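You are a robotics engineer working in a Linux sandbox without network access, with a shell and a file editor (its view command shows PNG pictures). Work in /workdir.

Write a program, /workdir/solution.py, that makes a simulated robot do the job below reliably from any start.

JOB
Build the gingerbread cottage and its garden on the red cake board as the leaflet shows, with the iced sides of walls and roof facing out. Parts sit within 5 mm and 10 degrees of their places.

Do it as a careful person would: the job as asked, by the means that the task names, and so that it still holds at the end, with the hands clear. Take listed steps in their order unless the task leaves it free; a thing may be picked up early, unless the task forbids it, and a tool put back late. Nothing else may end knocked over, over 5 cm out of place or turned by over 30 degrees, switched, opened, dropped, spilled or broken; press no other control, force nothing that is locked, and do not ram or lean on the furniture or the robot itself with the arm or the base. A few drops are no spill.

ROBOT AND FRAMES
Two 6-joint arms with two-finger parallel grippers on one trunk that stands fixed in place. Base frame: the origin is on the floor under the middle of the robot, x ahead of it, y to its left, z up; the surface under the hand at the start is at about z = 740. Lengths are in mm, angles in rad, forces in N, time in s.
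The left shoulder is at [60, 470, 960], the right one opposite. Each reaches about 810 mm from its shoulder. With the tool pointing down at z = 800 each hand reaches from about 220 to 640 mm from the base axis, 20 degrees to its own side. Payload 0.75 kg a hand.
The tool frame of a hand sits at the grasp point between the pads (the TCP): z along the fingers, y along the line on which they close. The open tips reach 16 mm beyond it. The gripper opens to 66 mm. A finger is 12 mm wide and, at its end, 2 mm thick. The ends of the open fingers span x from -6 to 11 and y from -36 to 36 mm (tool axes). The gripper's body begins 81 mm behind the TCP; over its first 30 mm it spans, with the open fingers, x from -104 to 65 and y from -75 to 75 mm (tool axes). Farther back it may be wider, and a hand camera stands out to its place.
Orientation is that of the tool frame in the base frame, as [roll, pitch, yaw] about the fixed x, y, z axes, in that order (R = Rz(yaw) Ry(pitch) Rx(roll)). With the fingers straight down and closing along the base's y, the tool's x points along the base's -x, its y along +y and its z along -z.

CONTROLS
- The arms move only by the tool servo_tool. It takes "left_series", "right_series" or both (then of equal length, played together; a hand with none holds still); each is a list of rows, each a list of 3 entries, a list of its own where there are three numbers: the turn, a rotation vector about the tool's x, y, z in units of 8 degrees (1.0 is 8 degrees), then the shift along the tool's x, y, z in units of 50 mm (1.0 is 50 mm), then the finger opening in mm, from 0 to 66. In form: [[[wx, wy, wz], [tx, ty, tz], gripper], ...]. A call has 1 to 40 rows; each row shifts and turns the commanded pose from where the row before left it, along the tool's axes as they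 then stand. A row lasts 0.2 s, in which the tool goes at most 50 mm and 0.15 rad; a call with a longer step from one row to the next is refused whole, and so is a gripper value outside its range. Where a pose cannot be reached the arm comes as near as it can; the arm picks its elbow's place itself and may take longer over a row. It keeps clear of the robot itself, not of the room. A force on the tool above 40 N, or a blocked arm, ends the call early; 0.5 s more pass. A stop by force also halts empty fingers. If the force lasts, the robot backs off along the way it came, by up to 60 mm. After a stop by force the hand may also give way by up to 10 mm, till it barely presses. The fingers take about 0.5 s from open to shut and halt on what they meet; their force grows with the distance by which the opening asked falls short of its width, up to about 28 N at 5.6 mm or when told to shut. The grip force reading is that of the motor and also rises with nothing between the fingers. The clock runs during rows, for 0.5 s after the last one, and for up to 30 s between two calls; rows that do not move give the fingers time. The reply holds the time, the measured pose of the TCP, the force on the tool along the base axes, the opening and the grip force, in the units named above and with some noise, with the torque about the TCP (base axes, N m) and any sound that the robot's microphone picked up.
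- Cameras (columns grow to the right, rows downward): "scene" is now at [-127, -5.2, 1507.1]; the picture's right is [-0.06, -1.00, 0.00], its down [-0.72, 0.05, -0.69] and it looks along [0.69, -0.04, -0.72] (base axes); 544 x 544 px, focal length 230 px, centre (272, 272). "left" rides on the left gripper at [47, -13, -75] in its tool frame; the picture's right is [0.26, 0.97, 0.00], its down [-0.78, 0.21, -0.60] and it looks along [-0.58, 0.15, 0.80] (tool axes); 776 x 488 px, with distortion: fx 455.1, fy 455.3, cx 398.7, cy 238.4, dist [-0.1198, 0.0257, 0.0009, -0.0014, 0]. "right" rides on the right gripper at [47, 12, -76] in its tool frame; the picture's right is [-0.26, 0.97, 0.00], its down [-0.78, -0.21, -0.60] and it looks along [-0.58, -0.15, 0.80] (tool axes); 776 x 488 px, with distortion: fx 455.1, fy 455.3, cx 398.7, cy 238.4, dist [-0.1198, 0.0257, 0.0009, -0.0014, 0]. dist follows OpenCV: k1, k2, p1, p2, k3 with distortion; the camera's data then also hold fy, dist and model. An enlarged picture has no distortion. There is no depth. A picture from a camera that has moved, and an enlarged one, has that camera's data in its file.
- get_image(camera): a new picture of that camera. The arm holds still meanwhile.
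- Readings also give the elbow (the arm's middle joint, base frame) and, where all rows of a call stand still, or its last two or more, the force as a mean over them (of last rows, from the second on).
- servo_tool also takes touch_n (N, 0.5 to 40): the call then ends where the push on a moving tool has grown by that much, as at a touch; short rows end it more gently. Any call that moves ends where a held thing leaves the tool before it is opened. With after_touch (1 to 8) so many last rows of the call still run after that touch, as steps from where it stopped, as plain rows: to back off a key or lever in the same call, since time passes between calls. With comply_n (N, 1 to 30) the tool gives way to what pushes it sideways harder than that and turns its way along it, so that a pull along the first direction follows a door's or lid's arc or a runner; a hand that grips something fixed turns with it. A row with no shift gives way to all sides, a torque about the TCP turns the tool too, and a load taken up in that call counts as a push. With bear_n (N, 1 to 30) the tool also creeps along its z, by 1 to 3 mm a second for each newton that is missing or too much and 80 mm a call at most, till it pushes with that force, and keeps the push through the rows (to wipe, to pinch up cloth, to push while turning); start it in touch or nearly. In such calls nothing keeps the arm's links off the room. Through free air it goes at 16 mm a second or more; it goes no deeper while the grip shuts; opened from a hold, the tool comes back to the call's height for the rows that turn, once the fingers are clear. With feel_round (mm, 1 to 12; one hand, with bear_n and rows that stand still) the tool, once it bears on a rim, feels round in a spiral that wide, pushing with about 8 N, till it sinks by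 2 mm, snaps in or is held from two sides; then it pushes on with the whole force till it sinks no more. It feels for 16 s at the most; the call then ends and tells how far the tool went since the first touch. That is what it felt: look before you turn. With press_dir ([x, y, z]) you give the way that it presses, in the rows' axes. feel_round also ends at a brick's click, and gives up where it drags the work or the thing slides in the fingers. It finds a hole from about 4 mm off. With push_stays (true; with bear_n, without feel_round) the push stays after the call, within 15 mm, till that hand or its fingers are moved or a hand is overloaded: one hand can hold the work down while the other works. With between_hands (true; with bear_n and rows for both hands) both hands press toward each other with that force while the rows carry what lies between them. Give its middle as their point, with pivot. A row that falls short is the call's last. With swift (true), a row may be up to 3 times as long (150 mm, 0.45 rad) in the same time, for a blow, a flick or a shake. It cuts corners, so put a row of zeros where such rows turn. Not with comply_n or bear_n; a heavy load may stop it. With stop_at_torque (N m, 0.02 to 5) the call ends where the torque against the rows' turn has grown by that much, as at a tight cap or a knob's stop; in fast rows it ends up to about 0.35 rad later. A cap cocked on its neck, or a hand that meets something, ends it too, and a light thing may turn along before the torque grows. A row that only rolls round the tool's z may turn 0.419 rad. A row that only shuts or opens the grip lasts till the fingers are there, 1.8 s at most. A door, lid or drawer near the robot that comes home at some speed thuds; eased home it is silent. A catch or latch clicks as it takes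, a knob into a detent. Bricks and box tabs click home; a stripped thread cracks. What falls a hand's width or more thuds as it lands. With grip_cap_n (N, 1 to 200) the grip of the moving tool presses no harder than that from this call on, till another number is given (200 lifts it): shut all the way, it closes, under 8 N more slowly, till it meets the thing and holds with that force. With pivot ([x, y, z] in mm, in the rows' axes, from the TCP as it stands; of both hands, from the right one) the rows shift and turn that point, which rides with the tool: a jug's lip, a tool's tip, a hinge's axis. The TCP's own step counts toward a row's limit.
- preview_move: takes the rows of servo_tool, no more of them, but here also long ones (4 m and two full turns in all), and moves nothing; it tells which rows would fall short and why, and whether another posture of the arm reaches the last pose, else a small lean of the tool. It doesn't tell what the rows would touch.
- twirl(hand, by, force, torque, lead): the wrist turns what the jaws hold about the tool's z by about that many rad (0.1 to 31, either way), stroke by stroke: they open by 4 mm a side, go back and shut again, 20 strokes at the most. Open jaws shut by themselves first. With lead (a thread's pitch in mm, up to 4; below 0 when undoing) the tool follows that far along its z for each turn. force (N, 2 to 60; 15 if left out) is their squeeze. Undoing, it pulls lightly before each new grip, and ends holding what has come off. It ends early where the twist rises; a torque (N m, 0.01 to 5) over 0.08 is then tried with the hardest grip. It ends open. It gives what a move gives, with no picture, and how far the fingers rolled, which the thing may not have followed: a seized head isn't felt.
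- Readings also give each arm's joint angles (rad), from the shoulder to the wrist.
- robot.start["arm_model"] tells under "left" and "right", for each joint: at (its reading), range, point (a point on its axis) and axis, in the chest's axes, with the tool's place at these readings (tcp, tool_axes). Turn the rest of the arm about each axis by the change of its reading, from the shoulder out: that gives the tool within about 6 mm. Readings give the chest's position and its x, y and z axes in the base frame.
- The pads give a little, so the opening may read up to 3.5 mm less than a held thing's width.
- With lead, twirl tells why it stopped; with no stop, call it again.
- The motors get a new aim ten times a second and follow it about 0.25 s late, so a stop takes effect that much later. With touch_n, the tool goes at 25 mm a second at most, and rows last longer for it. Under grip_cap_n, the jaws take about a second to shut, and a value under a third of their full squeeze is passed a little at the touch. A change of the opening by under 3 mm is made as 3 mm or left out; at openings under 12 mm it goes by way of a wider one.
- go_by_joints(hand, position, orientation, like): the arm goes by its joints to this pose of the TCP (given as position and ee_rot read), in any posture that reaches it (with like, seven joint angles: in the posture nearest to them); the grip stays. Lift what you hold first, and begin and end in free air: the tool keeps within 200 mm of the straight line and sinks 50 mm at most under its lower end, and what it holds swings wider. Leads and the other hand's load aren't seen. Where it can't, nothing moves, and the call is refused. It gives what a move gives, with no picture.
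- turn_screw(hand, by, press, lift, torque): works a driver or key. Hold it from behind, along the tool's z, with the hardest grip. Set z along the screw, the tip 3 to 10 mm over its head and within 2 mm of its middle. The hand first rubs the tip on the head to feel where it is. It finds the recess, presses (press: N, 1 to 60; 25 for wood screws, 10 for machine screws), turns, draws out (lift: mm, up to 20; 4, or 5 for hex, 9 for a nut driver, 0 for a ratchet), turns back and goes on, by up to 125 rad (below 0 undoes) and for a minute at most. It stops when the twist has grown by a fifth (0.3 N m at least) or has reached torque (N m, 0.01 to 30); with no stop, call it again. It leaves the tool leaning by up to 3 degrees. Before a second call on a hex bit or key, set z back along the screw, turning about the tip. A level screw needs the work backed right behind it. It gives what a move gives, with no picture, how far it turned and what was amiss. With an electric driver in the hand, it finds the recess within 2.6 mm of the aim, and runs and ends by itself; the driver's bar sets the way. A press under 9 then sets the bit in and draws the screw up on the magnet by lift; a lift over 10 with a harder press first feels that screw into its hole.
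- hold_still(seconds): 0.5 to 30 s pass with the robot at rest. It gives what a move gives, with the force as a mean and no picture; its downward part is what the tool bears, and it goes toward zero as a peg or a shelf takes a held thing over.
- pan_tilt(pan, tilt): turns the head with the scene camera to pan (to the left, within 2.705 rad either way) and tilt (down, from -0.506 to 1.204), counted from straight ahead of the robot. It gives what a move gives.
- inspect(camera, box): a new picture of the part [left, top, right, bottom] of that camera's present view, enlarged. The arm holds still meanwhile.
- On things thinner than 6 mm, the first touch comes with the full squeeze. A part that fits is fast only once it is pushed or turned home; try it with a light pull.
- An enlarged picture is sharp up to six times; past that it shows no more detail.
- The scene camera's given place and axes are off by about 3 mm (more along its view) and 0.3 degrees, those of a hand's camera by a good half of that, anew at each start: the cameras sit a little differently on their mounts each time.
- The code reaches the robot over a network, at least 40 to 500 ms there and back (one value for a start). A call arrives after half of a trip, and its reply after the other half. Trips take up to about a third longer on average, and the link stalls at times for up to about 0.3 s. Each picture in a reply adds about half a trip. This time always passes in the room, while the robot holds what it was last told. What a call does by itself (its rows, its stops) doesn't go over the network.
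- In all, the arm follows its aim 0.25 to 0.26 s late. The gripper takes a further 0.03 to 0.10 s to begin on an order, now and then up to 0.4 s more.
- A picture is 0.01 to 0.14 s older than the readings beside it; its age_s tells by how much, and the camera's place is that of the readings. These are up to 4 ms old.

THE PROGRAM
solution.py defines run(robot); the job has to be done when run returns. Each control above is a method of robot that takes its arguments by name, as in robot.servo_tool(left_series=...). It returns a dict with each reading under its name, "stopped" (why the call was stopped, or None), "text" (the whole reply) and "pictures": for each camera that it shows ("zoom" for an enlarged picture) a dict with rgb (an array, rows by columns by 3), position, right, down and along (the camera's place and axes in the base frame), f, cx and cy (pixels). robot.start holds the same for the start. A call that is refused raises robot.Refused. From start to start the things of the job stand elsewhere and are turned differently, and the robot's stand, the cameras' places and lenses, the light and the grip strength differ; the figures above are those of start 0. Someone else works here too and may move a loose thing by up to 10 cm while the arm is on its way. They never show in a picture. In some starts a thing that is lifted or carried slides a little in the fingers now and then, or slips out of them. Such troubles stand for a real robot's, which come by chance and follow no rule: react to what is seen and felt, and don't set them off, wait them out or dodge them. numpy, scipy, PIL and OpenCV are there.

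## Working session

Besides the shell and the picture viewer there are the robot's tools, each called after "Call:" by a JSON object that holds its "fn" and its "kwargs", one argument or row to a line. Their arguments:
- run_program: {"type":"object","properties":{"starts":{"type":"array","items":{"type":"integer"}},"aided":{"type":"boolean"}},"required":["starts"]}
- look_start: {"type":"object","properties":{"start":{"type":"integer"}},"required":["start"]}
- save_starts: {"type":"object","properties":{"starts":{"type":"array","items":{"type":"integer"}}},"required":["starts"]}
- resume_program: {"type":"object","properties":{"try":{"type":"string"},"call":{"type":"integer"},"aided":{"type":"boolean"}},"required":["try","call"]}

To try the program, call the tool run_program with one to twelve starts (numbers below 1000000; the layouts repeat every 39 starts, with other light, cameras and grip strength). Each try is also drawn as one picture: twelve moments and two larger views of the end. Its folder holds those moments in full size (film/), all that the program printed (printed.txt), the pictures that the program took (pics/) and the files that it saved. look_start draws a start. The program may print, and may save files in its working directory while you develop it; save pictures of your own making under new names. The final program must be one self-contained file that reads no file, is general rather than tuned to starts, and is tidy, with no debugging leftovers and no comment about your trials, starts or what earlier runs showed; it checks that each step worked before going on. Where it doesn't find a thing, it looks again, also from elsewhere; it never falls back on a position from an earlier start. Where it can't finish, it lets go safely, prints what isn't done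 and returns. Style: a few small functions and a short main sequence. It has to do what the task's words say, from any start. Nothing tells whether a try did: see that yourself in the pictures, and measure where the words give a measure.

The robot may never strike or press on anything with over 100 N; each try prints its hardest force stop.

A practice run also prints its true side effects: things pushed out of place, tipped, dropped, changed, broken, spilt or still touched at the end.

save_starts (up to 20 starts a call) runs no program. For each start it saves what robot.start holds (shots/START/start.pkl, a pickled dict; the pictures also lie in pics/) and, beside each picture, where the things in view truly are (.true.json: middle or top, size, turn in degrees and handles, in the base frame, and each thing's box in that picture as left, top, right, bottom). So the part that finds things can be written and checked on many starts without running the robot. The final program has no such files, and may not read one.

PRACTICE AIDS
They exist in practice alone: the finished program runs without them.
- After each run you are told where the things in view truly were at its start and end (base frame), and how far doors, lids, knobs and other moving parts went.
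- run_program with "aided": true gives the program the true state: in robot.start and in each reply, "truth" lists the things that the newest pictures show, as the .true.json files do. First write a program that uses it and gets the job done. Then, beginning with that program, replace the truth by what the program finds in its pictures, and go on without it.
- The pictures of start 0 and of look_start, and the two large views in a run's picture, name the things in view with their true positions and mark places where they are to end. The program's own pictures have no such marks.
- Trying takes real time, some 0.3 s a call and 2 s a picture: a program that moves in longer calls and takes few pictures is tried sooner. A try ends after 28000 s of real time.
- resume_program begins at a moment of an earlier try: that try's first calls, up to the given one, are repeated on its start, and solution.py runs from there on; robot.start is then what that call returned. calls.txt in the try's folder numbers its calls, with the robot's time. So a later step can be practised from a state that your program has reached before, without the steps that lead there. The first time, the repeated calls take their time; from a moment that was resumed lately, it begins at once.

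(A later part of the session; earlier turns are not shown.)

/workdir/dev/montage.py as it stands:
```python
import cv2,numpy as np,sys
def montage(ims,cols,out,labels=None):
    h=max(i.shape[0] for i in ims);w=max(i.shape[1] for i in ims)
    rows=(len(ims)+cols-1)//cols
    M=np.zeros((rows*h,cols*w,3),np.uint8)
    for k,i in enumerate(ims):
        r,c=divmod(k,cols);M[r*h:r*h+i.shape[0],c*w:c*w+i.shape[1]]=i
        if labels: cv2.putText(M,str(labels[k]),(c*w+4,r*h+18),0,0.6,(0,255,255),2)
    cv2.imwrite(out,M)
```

```bash
cd /workdir && cat src/b_shapes.py
```

```text
# ---------------------------------------------------------------- shapes

WHITE, SHADED, RED, CHERRY = (230, 222, 208), (175, 168, 156), (172, 52, 46), (215, 55, 48)
GINGER, GREEN, WOOD, DARK = (185, 108, 54), (55, 135, 58), (190, 142, 82), (48, 45, 45)
PINK, PURPLE, YELLOW = (230, 90, 135), (110, 42, 155), (225, 168, 35)
UPRIGHT = turn(X, 90)


class Shape:
    """A solid given as faces: (loops of corners, colour), the outer loop counter-clockwise."""

    def __init__(self, faces):
        self.faces = faces
        loops = [(k, loop) for k, (face, _) in enumerate(faces) for loop in face]
        self.face = np.concatenate([[k] * len(loop) for k, loop in loops])
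        self.edges = np.concatenate([np.stack([loop, np.roll(loop, -1, 0)], 1) for _, loop in loops])
        self.normals = unit(np.array([np.cross(f[0], np.roll(f[0], -1, 0)).sum(0) for f, _ in faces]))
        self.anchors = np.array([face[0].mean(0) for face, _ in faces])
        self.colours = np.array([colour for _, colour in faces], np.float32)


def moved(matrix, faces):
    return [([apply(matrix, loop) for loop in loops], colour) for loops, colour in faces]


def level(outline, z):
    return np.column_stack([outline, np.full(len(outline), z)]).astype(float)


def rectangle(x0, x1, y0, y1):
    return np.array([(x0, y0), (x1, y0), (x1, y1), (x0, y1)], float)


def arc(x, y, radius, start=0, end=360, steps=16):
    angles = np.radians(np.linspace(start, end, steps + 1))
    return np.column_stack([x + radius * np.cos(angles), y + radius * np.sin(angles)])


def mirrored(half):
    """A whole outline from its right half, listed upward."""
    return np.array(list(half) + [(-x, y) for x, y in half[::-1] if x], float)


def sleeve(rings, colour):
    return [([np.array([a[i - 1], a[i], b[i], b[i - 1]])], colour)
            for a, b in zip(rings, rings[1:]) for i in range(len(a))]


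def loft(rings, colour):
    return sleeve(rings, colour) + [([rings[0][::-1]], colour), ([rings[-1]], colour)]


def prism(outline, z0, z1, colour):
    return loft([level(outline, z0), level(outline, z1)], colour)


def box(x0, x1, y0, y1, z0, z1, colour):
    return prism(rectangle(x0, x1, y0, y1), z0, z1, colour)


def circles(profile):
    return [level(arc(0, 0, radius)[:-1], z) for radius, z in profile]


def collar(foot, top, mouth, bore, height, throat):
    """A round socket."""
    return (sleeve(circles([(foot, 0), (top, height), (mouth, height)]), WHITE)
            + sleeve(circles([(mouth, height), (bore, throat), (bore, 0)]), SHADED))


def bars(length, span, height):
    """Two bevelled bars along x with a gap of span between them."""
    near, thick, bevel = span / 2, p('bar_w', 5), p('bar_b', 2)
    section = [(near, 0), (near + thick, 0), (near + thick, height - p('bar_r', 0.8)), (near + thick - p('bar_r', 0.8), height),
               (near + bevel, height), (near, height - p('bar_d', 3))]
    bar = moved(frame(X, Y), prism(section, -length / 2, length / 2, WHITE))
    bar[0] = (bar[0][0], SHADED)
    return bar + moved(turn(Z, 180), bar)


def socket(width, height, depth=6.0):
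    """A frame of bars round a foot that is width along x and depth along y."""
    play, lap = p('play', 1.4), p('lap', 5)
    return (bars(width + play + lap, depth + play, height)
            + moved(turn(Z, 90), bars(depth + play + lap, width + play, height)))


def slab(length, width, radius, colour):
    x, y = length / 2 - radius, width / 2 - radius
    corners = [(x, y), (-x, y), (-x, -y), (x, -y)]
    outline = np.vstack([arc(*c, radius, 90 * k, 90 * k + 90, 3) for k, c in enumerate(corners)])
    return prism(outline, -PLATE, 0, colour)


def cookie(outline, icing, colour=GINGER, holes=(), both_sides=False):
    """A flat part, x across, z up and iced on its -y side."""
    rings = [outline] + [hole[::-1] for hole in holes]
    faces = [([level(r, 3) for r in rings], colour), ([level(r, -3)[::-1] for r in rings], colour)]
    for ring in rings:
        faces += sleeve([level(ring, -3), level(ring, 3)], colour)
    for line in icing:
        line = np.array(line, float)
        beside = unit(np.gradient(line, axis=0)) @ [[0, -1], [1, 0]] * p('ice_w', 0.95)
        band = [([level(np.vstack([line + beside, (line - beside)[::-1]]), 3 + p('ice_h', 0.7))], WHITE)]
        faces += band + (moved(turn(Y, 180), band) if both_sides else [])
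    return Shape(moved(UPRIGHT, faces))


def window(x, z, half):
    steps = (-half, 0, half)
    return ([[(x - half, z + d), (x + half, z + d)] for d in steps]
            + [[(x + d, z - half), (x + d, z + half)] for d in steps])


def slot(mouth, end):
    """The outline of a cross-lap slot at x = 45, from its inner to its outer lip."""
    half, lip = p('slot_w', 3.7), mouth + np.sign(end - mouth) * 2
    return [(43 - half, mouth), (45 - half, lip), (45 - half, end), (45 + half, end),
            (45 + half, lip), (47 + half, mouth)]


PEAK = p('eave', 56) + 65 * np.tan(np.radians(SLOPE))


def wall_shape():
    outline = mirrored([(65, 0), (65, 66)] + slot(66, p('wslot', 32))[::-1])
    x, z, half = p('wwx', 19), p('wwz', 33), p('wwh', 11)
    return cookie(outline, window(x, z, half) + window(-x, z, half))


def gable_shape(with_door):
    a, b, top = p('tab0', 52.4), p('tab1', 36.4), p('tabh', 9.5)
    tab = np.array([(a, 0), (a, top - 2), (a - 2, top), (b + 2, top), (b, top - 2), (b, 0)])
    tab = apply(shift(0, PEAK) @ turn(Z, -SLOPE), level(tab, 0))[:, :2]
    doorway = [(0, p('dw3', 43)), (p('dw1', 9.2), p('dw2', 39.2)), (13, p('dw0', 30)), (13, 0)] if with_door else []
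    outline = mirrored(doorway + slot(0, p('gslot', 34)) + [(65, 0), (65, p('eave', 56)), *tab, (0, PEAK)])
    z, r = p('rwz', 77), p('rwr', 10.7)
    icing = [arc(0, z, r), [(-r, z), (r, z)], [(0, z - r), (0, z + r)]]
    r = p('archr', 17)
    arch = [[(r, 2), *arc(0, p('archz', 30), r, 0, 180, 8), (-r, 2)]]
    return cookie(outline, icing + (arch if with_door else window(0, p('gwz', 33), p('gwh', 14))))


def roof_shape():
    x, z = p('notchx', 5.5), p('notchz', 87.2)
    outline = mirrored([(65, 0), (65, 92), (x, 92), (x, z)])
    h = p('holew', 4.5)
    holes = [rectangle(x - h, x + h, p('hole0', 38.5), p('hole1', 56.8)) for x in (-45, 45)]
    icing = [arc(16 * k - 8 * (count - 1), p('scz', 12.5) + p('scd', 16) * row, p('scr', 7.8), 180, 360, 5)
             for row, count in enumerate((8, 7, 4, 3, 8)) for k in range(count)]
    return cookie(outline, icing, holes=holes)


def door_shape():
    outline = mirrored([(10.5, 0), (12, 1.5), (12, p('do0', 30)), (p('do1', 8.5), p('do2', 38.5)), (0, 42)])
    return cookie(outline, [arc(0, p('doz', 27.5), p('dor', 6))], CHERRY, both_sides=True)


def tree_shape():
    w = p('trw', 9.5)
    outline = mirrored([(w - 3, 0), (w, 3), (w, p('tr0', 16)), (23, p('tr0', 16)), (p('tr1', 11), p('tr2', 36)), (p('tr3', 17.3), p('tr2', 36)),
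                        (p('tr4', 6.5), p('tr5', 54)), (p('tr6', 11.5), p('tr5', 54)), (0, 72)])
    icing = [[(-x, z + sag), (-x / 2, z), (x / 2, z), (x, z + sag)]
             for x, z, sag in ((15, p('ga0', 20.7), 3), (11, p('ga1', 39.7), 3), (p('ga3', 6), p('ga2', 57), 2))]
    return cookie(outline, icing, GREEN, both_sides=True)


def fence_shape():
    z = p('fe0', 28)
    outline = mirrored([(25, 0), (27, 2), (27, z), (18, 37), (9, z), (0, 37)])
    icing = [[(-24, p('fe1', 20.5)), (24, p('fe1', 20.5))]] + [[(x, p('fe2', 13)), (x, p('fe3', 30.5))] for x in (-18, 0, 18)]
    return cookie(outline, icing, both_sides=True)


def chimney_shape():
    x, y, z, top = p('chx', 15), p('chy', 12), p('chz', 11.5), p('chtop', 32.5)
    section = mirrored([(x - z / np.tan(np.radians(SLOPE)), z), (x, 0), (x, top)])
    return Shape(moved(UPRIGHT, prism(section, -y, y, GINGER)) + box(-16, 16, -13, 13, top, 38, WHITE)
                 + box(-p('tox', 3), p('tox', 3), -p('toy', 4), p('toy', 4), p('toz', 0.5), z, GINGER))


def lollipop_shape():
    ball = arc(0, p('ballz', 52.5), p('ballr', 10.4), -76, 76, 6)
    return Shape(loft(circles(ball), PINK) + loft(circles([(p('stick', 2.5), 0), (p('stick', 2.5), 43)]), WHITE))


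def gumdrop_shape(colour):
    return Shape(loft(circles([(p('gd0', 8.8), 0), (p('gd1', 9), 4), (p('gd2', 8.5), 11), (p('gd3', 6.7), 16), (p('gd4', 3), 19.3)]), colour))


ACROSS = turn(Z, -90)
HOUSE = shift(p('house', 45))
DOOR_PLACE = shift(p('doorx', -22), p('doory', -18.5))
TREE_PLACES = [shift(x, y) @ ACROSS for x, y in ((p('tx0', 88), p('ty', 110)), (p('tx1', 18), p('ty', 110)), (p('tx0', 88), -p('ty', 110)))]
LOLLIPOP_PLACES = [shift(p('lx', -46), y) for y in (p('ly', 95), -p('ly', 95))]
FENCE_PLACES = [shift(p('fx', -102), y) @ ACROSS for y in (p('fy', 98), -p('fy', 98))]
RING_PLACES = [shift(x, y) for x in (p('rx0', -62), p('rx1', -105)) for y in (p('ry', 30), -p('ry', 30))]
RACK_SLOTS = [shift(54 * k - 135, -20) @ ACROSS for k in range(6)]
RACK_DOOR, RACK_CHIMNEY = shift(-110, -20 + 110), shift(-35, -20 + 110) @ ACROSS
TRAY_TREES = [shift(p('ttx', 70), y) @ ACROSS for y in (75, 0, -75)]
TRAY_FENCES = [shift(p('ttx', 70) - 130, y) @ ACROSS for y in (50, -50)]
TRAY_CONES = [shift(p('tcx', 0), y) for y in (p('tcy', 50), p('tcy2', -30))]
TRAY_RINGS = [shift(p('trx', -125), y * p('try', 25) + p('try0', 0)) for y in (-3, -1, 1, 3)]


def spread(places, faces):
    return [face for place in places for face in moved(place, faces)]


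def board_shape():
    rails = bars(p('rail_l', 74), 6 + p('play', 1.4), p('rail_h', 7)) + moved(turn(Z, 90), bars(p('stop_l', 13), p('stop_s', 131.4), p('stop_h', 7)))
    return Shape(slab(p('bl', 250), p('bw', 280), 1.5, RED) + spread([HOUSE @ shift(y=45), HOUSE @ shift(y=-45)], rails)
                 + moved(DOOR_PLACE, socket(24, p('door_h', 12))) + spread(TREE_PLACES, socket(2 * p('trw', 9.5), p('tree_h', 12)))
                 + spread(FENCE_PLACES, socket(54, p('fence_h', 12)))
                 + spread(LOLLIPOP_PLACES, collar(p('c0', 9.7), p('c1', 7.8), p('c2', 3.3), p('c2', 3.3), p('c_h', 16), 15))
                 + spread(RING_PLACES, collar(p('r0', 13.5), p('r1', 13), p('r2', 10.3), p('r3', 10), p('r_h', 6), 2)))


def rack_shape():
    holders = [face for place, height in zip(RACK_SLOTS, (p('h0', 12), p('h0', 12), p('h1', 22), p('h1', 22), p('h2', 14), p('h2', 14)))
               for face in moved(place, socket(130, height))]
    return Shape(moved(shift(p('rox', 0), p('roy', 0)), slab(p('rl', 318), p('rw', 228), 10, WHITE)) + holders + moved(RACK_DOOR, socket(24, p('h3', 12)))
                 + moved(RACK_CHIMNEY, socket(30, p('h4', 5), 24)))


def tray_shape():
    return Shape(moved(shift(0, p('toy0', 0)), slab(p('tl', 290), p('tw', 225), 10, WHITE)) + spread(TRAY_TREES, socket(2 * p('trw', 9.5), p('h5', 12)))
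                 + spread(TRAY_FENCES, socket(54, p('h6', 12)))
                 + spread(TRAY_CONES, collar(p('tc0', 8), p('tc1', 6.5), 3.3, 3.3, p('tc_h', 16), 15))
                 + spread(TRAY_RINGS, collar(p('tr_0', 12.5), p('tr_0', 12.5), p('tr_1', 10), p('tr_1', 10), p('tr_h', 3), 2)))


def finger_shape():
    """The finger on the tool's +y side, with its pad at y = 0."""
    sections = [(-68, -20, 20, p('fi6', 3), p('fi7', 20)), (p('fz1', -52), p('fx1', -26), p('fx2', 26), p('fi4', 1), p('fi5', 21)),
                (p('fz2', -44), p('fx3', -27), p('fx4', 28.5), p('fi4', 1), p('fi5', 21)),
                (p('fz3', -31), p('fx5', -21), p('fx6', 21), p('fi2', 0.7), p('fi3', 16)),
                (p('fz4', 16.5), p('fx7', -2.5), p('fx8', 7.5), p('fi0', 0), p('fi1', 2))]
    return loft([level(rectangle(*section), z) for z, *section in sections], DARK)


def palm_shape(side):
    """The gripper's rail, motor, cameras and wrist."""
    lens = -13 if side == 'left' else 13
    return Shape(box(-20, 20, -75, 75, -95, -70, DARK) + box(-34, 32, -35, 35, -94, -80, DARK)
                 + box(-38, 15, -17, 17, -165, -93, DARK) + box(-114, -38, -22, 22, -134, -92, DARK)
                 + box(30, 64, lens - 9, lens + 9, -91, -77, DARK) + box(-22, 22, -28, 28, -220, -135, DARK))
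```

```bash
cd /workdir && cat src/c_vision.py src/d_hand.py dev/lib.py
```

```text
# ---------------------------------------------------------------- the model and its pictures

class Body:
    """A thing in the model; local is its pose in its parent's frame."""

    def __init__(self, name, shape=None, parent=None, local=np.eye(4), sharp=True):
        self.name, self.shape, self.parent, self.local, self.sharp = name, shape, parent, local, sharp

    @property
    def pose(self):
        return self.parent.pose @ self.local if self.parent else self.local

    def put(self, where, parent):
        self.parent, self.local = parent, inv(parent.pose) @ where if parent else where

    def rides_on(self, other):
        return self is other or (self.parent is not None and self.parent.rides_on(other))

    def twists(self):
        """The body's six freedoms in its own frame, as rows of (shift, turn)."""
        return np.diag([1, 1, 1] + [np.radians(1)] * 3)

    def nudge(self, step):
        self.local = self.local @ pose(Rotation.from_rotvec(np.radians(step[3:])).as_matrix(), step[:3])


def tones(rgb):
    """Brightness and two hues, on a log scale so that their steps ignore the light."""
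    mix = np.array([[1, 1, 1], [3, -3, 0], [0, 3, -3]], np.float32) / 3
    return cv2.GaussianBlur(cv2.transform(np.log(rgb + np.float32(25)), mix), (0, 0), 0.9)


def near_clipped(edges, face, near=5.0):
    """Cuts the faces' edges at a plane just ahead of the camera."""
    behind = edges[:, :, 2] < near
    cut = behind[:, 0] != behind[:, 1]
    a, b = edges[cut, 0], edges[cut, 1]
    crossings = a + (b - a) * ((near - a[:, 2]) / (b[:, 2] - a[:, 2]))[:, None]
    stubs = np.stack([np.where(behind[cut, :1], b, a), crossings], 1)
    whole = ~behind.any(1)
    return (np.concatenate([edges[whole], stubs, crossings.reshape(-1, 2, 3)]),
            np.concatenate([face[whole], face[cut], face[cut][::2]]))


def runs(starts, counts):
    """For ranges of integers: which range each member belongs to, and the members."""
    which = np.repeat(np.arange(len(counts)), counts)
    return which, np.arange(len(which)) + (starts - np.cumsum(counts) + counts)[which]


def rasterise(corners, face, planes, width, height):
    """The nearest face at each pixel, as nearness * 2 ** 16 + its number + 1."""
    (u0, v0), (u1, v1) = corners.transpose(1, 2, 0)
    top, bottom = np.ceil(np.sort([v0, v1], 0) - 0.5).clip(0, height).astype(int)
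    edge, row = runs(top, bottom - top)
    column = np.ceil(u0[edge] + (row + 0.5 - v0[edge]) * (u1 - u0)[edge] / (v1 - v0)[edge] - 0.5)
    crossings = np.sort((face[edge] * height + row) * (width + 1) + column.clip(0, width).astype(int))
    line, first = np.divmod(crossings[::2], width + 1)
    span, column = runs(first, crossings[1::2] - crossings[::2])
    face, row = np.divmod(line, height)
    a, b, c = planes[face].T * 1e9
    nearness = (a[span] * column + (a / 2 + b * (row + 0.5) + c)[span]).astype(int)
    keys = np.zeros(height * width, int)
    np.maximum.at(keys, (row * width)[span] + column, (nearness << 16) + (face + 1)[span])
    return keys.reshape(height, width)


class View:
    """A picture together with the body of the camera that took it."""

    def __init__(self, camera, picture):
        self.camera, self.rgb = camera, picture['rgb']
        self.focal, self.centre = picture['f'], np.array([picture['cx'], picture['cy']])
        self.size = np.array(self.rgb.shape[1::-1]) // 8 * 8
        self.rgb = self.rgb[:self.size[1], :self.size[0]]

    def pixels(self, points):
        local = apply(inv(self.camera.pose), points)
        return local[..., :2] / local[..., 2:] * self.focal + self.centre

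    def rays(self, pixels):
        """Directions to these pixels, one unit long along the camera's axis."""
        slopes = (np.asarray(pixels, float) - self.centre) / self.focal
        return np.concatenate([slopes, np.ones_like(slopes[..., :1])], -1) @ self.camera.pose[:3, :3].T

    def at_height(self, pixels, z):
        eye, rays = self.camera.pose[:3, 3], self.rays(pixels)
        return eye + rays * ((z - eye[2]) / rays[..., 2:])

    def render(self, bodies, scale):
        """The model as this camera sees it: depth keys, and each face's colour and owner."""
        seen_from = inv(self.camera.pose)
        edges, faces, planes, colours, owners = [], [], [], [[WOOD]], [-1]
        for number, body in enumerate(bodies):
            shape, world = body.shape, body.pose
            local = seen_from @ world
            normals = shape.normals @ local[:3, :3].T
            offsets = (normals * apply(local, shape.anchors)).sum(1)
            front = (offsets < -1e-3)[shape.face]
            edges.append(apply(local, shape.edges[front]))
            faces.append(shape.face[front] + len(owners) - 1)
            planes.append(normals / np.minimum(offsets, -1e-3)[:, None])
            colours.append(shape.colours * (0.78 + 0.22 * shape.normals @ world[2, :3])[:, None])
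            owners += [number] * len(normals)
        edges, faces = near_clipped(np.concatenate(edges), np.concatenate(faces))
        focal, (cx, cy) = self.focal / scale, self.centre / scale
        planes = np.concatenate(planes) @ np.array([[1, 0, -cx], [0, 1, -cy], [0, 0, focal]]) / focal
        keys = rasterise(edges[..., :2] / edges[..., 2:] * focal + (cx, cy), faces, planes, *self.size // scale)
        return keys, np.concatenate(colours).astype(np.float32), np.array(owners)


class Outline:
    """Points on the model's visible edges in one view, to be matched with its picture."""

    def __init__(self, view, bodies, scale, most=260):
        keys, colours, owners = view.render(bodies, scale // 2)
        size = tuple(view.size // scale)
        drawn = cv2.resize(colours[keys & 0xFFFF], size, interpolation=cv2.INTER_AREA)
        self.drawn = tones(drawn)
        self.real = tones(cv2.resize(view.rgb, size, interpolation=cv2.INTER_AREA))
        nearest = cv2.dilate(keys.astype(float), np.ones((5, 5)))[::2, ::2].astype(int)
        slopes = np.stack(np.gradient(self.drawn, axis=(1, 0)), 2)
        owner = owners[nearest & 0xFFFF]
        on_edge = (slopes ** 2).sum((2, 3)) > 0.05 ** 2
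        on_edge &= cv2.morphologyEx((keys & 0xFFFF).astype(np.uint16), cv2.MORPH_GRADIENT,
                                    np.ones((2, 2)))[1::2, 1::2] > 0
        on_edge &= np.array([body.sharp for body in bodies] + [False])[owner]
        on_edge[:4], on_edge[-4:], on_edge[:, :4], on_edge[:, -4:] = False, False, False, False
        rows, columns = np.nonzero(on_edge)
        crowd = np.bincount(owner[rows, columns], minlength=1)[owner[rows, columns]]
        keep = np.random.random(len(rows)) * crowd < most * np.sqrt(crowd / most).clip(1)
        rows, columns = rows[keep], columns[keep]
        self.view, self.bodies, self.scale, self.owner = view, bodies, scale, owner[rows, columns]
        self.spots = np.column_stack([columns, rows]).astype(np.float32)
        self.slopes = slopes[rows, columns]
        self.normals = np.linalg.eigh(self.slopes @ self.slopes.swapaxes(1, 2))[1][..., 1]
        self.depths = 1e9 / (nearest[rows, columns] >> 16)

    def flow(self, free):
        """How far each point moves in the picture for one sigma of each freedom."""
        camera = self.view.camera.pose
        rays = self.view.rays((self.spots + 0.5) * self.scale)
        points, slopes = camera[:3, 3] + rays * self.depths[:, None], rays @ camera[:3, :2]
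        columns = []
        for node, sigma in free.items():
            rides = np.array([body.rides_on(node) for body in self.bodies], float)[self.owner]
            rides -= self.view.camera.rides_on(node)
            twists, at = node.twists() * np.array(sigma)[:, None], node.pose
            motion = twists[:, :3] + np.cross(twists[:, 3:], apply(inv(at), points)[:, None])
            motion = motion @ (at[:3, :3].T @ camera[:3, :3]) * (rides / self.depths)[:, None, None]
            columns.append(motion[..., :2] - motion[..., 2:] * slopes[:, None])
        return np.concatenate(columns, 1) * self.view.focal / self.scale

    def profiles(self, image, reach):
        line = self.spots[:, None] + np.arange(-reach, reach + 1, dtype=np.float32)[:, None] * self.normals[:, None]
        return np.diff(cv2.remap(image, line, None, cv2.INTER_LINEAR, borderMode=cv2.BORDER_REPLICATE), axis=1)

    def likeness(self, reach):
        """For each point and each shift across its edge, the match from -1 to 1."""
        if not len(self.spots):
            return np.zeros((0, 2 * reach + 1))
        drawn = self.profiles(self.drawn, 3) * np.hanning(8)[1:-1, None]
        real = np.lib.stride_tricks.sliding_window_view(self.profiles(self.real, reach + 3), 6, 1)
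        real = real * np.hanning(8)[1:-1]
        return (2 * np.einsum('nkc,nsck->ns', drawn, real)
                / ((drawn ** 2).sum((1, 2))[:, None] + (real ** 2).sum((2, 3)) + 0.002))

    def scorer(self, flow):
        """A function that rates many trial steps by the edges that they bring into line."""
        flow = flow.astype(np.float32)
        moving = np.nonzero(abs(flow).max((1, 2)) > 0.02)[0]
        use = moving[::len(moving) // 250 + 1]
        real = np.stack(np.gradient(self.real, axis=(1, 0)), 2).reshape(*self.real.shape[:2], 6)
        real, drawn = np.pad(real, ((1, 1), (1, 1), (0, 0))), self.slopes[use].reshape(-1, 6)
        limit, power = np.array(real.shape[1::-1]) - 1, (drawn ** 2).sum(1) + 0.001

        def score(steps):
            spots = self.spots[use] + np.tensordot(steps.astype(np.float32), flow[use], (1, 1)) + 1.5
            spots = spots.clip(0, limit).astype(int)
            found = real.reshape(-1, 6).take(spots[..., 1] * real.shape[1] + spots[..., 0], 0)
            match = 2 * np.einsum('knc,nc->kn', found, drawn) / (np.einsum('knc,knc->kn', found, found) + power)
            return (match.clip(0) ** 2).sum(1) * len(moving) / max(len(use), 1)
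        return score


def rough_step(outlines, free, offset):
    """Searches the freedoms of each body in turn, widely at first and then round the best trials."""
    step = np.zeros(len(offset))
    flows = [outline.flow(free) for outline in outlines]
    for k in range(len(free)):
        own, scorers = slice(6 * k, 6 * k + 6), []
        for outline, flow in zip(outlines, flows):
            scorers.append(outline.scorer(flow[:, own]))
        best = np.zeros((1, 6))
        for width, count in ((1.2, 700), (0.4, 250), (0.2, 200), (0.1, 150), (0.05, 100)):
            trials = best[np.arange(count) % len(best)]
            trials = np.vstack([best, trials + width * np.random.randn(count, 6)])
            merit = sum(score(trials) for score in scorers) - 0.5 * ((trials + offset[own]) ** 2).sum(1)
            best = trials[np.argsort(-merit)[:count // 30]]
        step[own] = best[0]
        for outline, flow in zip(outlines, flows):
            outline.spots = outline.spots + np.tensordot(flow[:, own], best[0], (1, 0)).astype(np.float32)
    return step


def fine_step(outlines, free, offset, reach):
    """Robust least squares on the edges' shifts. Gives the step, each point's match and the information."""
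    rates = np.concatenate([np.einsum('nkd,nd->nk', o.flow(free), o.normals) for o in outlines])
    curves = np.concatenate([o.likeness(reach) for o in outlines])
    shifts, rows, step = np.arange(-reach, reach + 1), np.arange(len(rates)), np.zeros(len(offset))
    for window in np.geomspace(reach / 1.5, 0.7, 7):
        expected = rates @ step
        peak = (curves - 0.15 * ((shifts - expected[:, None]) / (window + 1)) ** 2)[:, 1:-1].argmax(1) + 1
        before, match, after = (curves[rows, peak + d] for d in (-1, 0, 1))
        found = shifts[peak] + ((after - before) / (2 * (2 * match - before - after).clip(0.02))).clip(-1, 1)
        match = match * np.exp(-0.5 * ((found - expected) / (1.3 * window)) ** 2)
        weights = (match - 0.3).clip(0)
        information = rates.T * weights @ rates + np.eye(len(step))
        step = np.linalg.solve(information, rates.T @ (weights * found) - offset)
    return step, match, information


class Fit:
    """Moves the free bodies, each within its six sigmas, till the model matches the views."""

    def __init__(self, views, bodies, free, rough=(8, 4), fine=((4, 5), (2, 5), (2, 3))):
        self.sigmas, self.offset = np.concatenate(list(free.values())), np.zeros(6 * len(free))
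        self.nodes = list(free)
        for scale in rough:
            self.advance(rough_step([Outline(v, bodies, scale) for v in views], free, self.offset))
        for scale, reach in fine:
            self.outlines = [Outline(v, bodies, scale) for v in views]
            step, self.matches, information = fine_step(self.outlines, free, self.offset, reach)
            self.advance(step)
        self.bodies, self.owners = bodies, np.concatenate([o.owner for o in self.outlines])
        self.covariance = inv(information) * np.outer(self.sigmas, self.sigmas)

    def advance(self, step):
        self.offset += step
        for node, part in zip(self.nodes, (step * self.sigmas).reshape(-1, 6)):
            node.nudge(part)

    def support(self, body):
        """The share of the body's visible edge points that the pictures bear out, and their number."""
        matches = self.matches[self.owners == self.bodies.index(body)]
        return (matches > 0.55).sum() / max(len(matches), 1), len(matches)


# ---------------------------------------------------------------- hands

def camera_pose(picture):
    return frame(picture['along'], np.array(picture['right']), picture['position'])


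def joint_readings(reply, side):
    return np.delete(reply[side + '_joint angles'], 2)


def pose_reading(reply, side):
    return pose(Rotation.from_euler('xyz', reply[side + '_ee_rot']).as_matrix(), reply[side + '_position'])


class Hand(Body):
    """An arm's tool. Its true joint angles are the readings plus a bias that is found by sight."""

    def __init__(self, side, start):
        super().__init__(side, palm_shape(side), sharp=False)
        self.side, self.bias = side, np.zeros(6)
        finger = finger_shape()
        twin = [([loop[::-1] * (1, -1, 1) for loop in loops], colour) for loops, colour in finger]
        self.fingers = [Body('finger', Shape(faces), self) for faces in (finger, twin)]
        self.limbs = [Body('limb', Shape(box(-25, x, -25, 25, -20, 320, DARK)), sharp=False) for x in (80, 25)]
        self.camera = Body('camera', None, self, inv(pose_reading(start, side)) @ camera_pose(start['pictures'][side]))
        self.read(start)

    def read(self, reply):
        self.joints, self.opening = joint_readings(reply, self.side), reply[self.side + '_opening']
        self.force = np.array(reply[self.side + '_ft_force'])
        self.show(self.joints + self.bias, self.opening)

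    def show(self, joints, opening):
        """Sets the model of the arm to these true angles and this opening."""
        self.limbs[0].local, self.limbs[1].local, self.local = links(self.side, joints)
        for finger, sign in zip(self.fingers, (1, -1)):
            finger.local = shift(y=sign * opening / 2)

    def pieces(self):
        return [self] + self.fingers + self.limbs

    def twists(self):
        joints = self.joints + self.bias
        steps = [inv(self.local) @ tool_pose(self.side, joints + d) for d in np.eye(6) * np.radians(0.01)]
        return 100 * np.array([[*step[:3, 3], *rotation_vector(step)] for step in steps])

    def nudge(self, step):
        self.bias = self.bias + np.radians(step)
        self.show(self.joints + self.bias, self.opening)
# loads src/*.py into one namespace with tunable parameters
import glob,json,os,sys,pickle,time
import numpy as np,cv2
sys.path.insert(0,'/workdir/dev')
from montage import montage
from vt import load,tagged
PF='/workdir/dev/params.json'
PARAMS=json.load(open(PF)) if os.path.exists(PF) else {}
DEFAULTS={}
def p(name,v): DEFAULTS.setdefault(name,v);return PARAMS.get(name,v)
def source(which='abcdefgh'): return ''.join(open(f).read() for f in sorted(glob.glob('/workdir/src/*.py')) if os.path.basename(f)[0] in which)
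def use(ns,which='abc'): ns['p']=p;exec(compile(source(which),'src','exec'),ns)
def campose(c): 
    M=np.eye(4);U,_,V=np.linalg.svd(np.array([c['right'],c['down'],c['along']]).T);M[:3,:3]=U@V;M[:3,3]=c['position'];return M
def overlay(view,bodies,zoom=1,crop=None):
    import copy
    v=copy.copy(view);v.focal=view.focal*zoom;v.centre=view.centre*zoom;v.size=view.size*zoom
    keys,colours,owners=v.render(bodies,1);c=colours[keys&0xFFFF]
    im=cv2.resize(view.rgb,None,fx=zoom,fy=zoom,interpolation=cv2.INTER_CUBIC)[...,::-1].copy()
    o=owners[keys&0xFFFF]
    e=np.zeros(keys.shape,bool);e[:-1]|=(np.abs(c[1:]-c[:-1]).max(2)>14)|(o[1:]!=o[:-1]);e[:,:-1]|=(np.abs(c[:,1:]-c[:,:-1]).max(2)>14)|(o[:,1:]!=o[:,:-1])
    im[e]=(im[e]*.3+np.array([255,255,0])*.7).astype(np.uint8)
    return im
```

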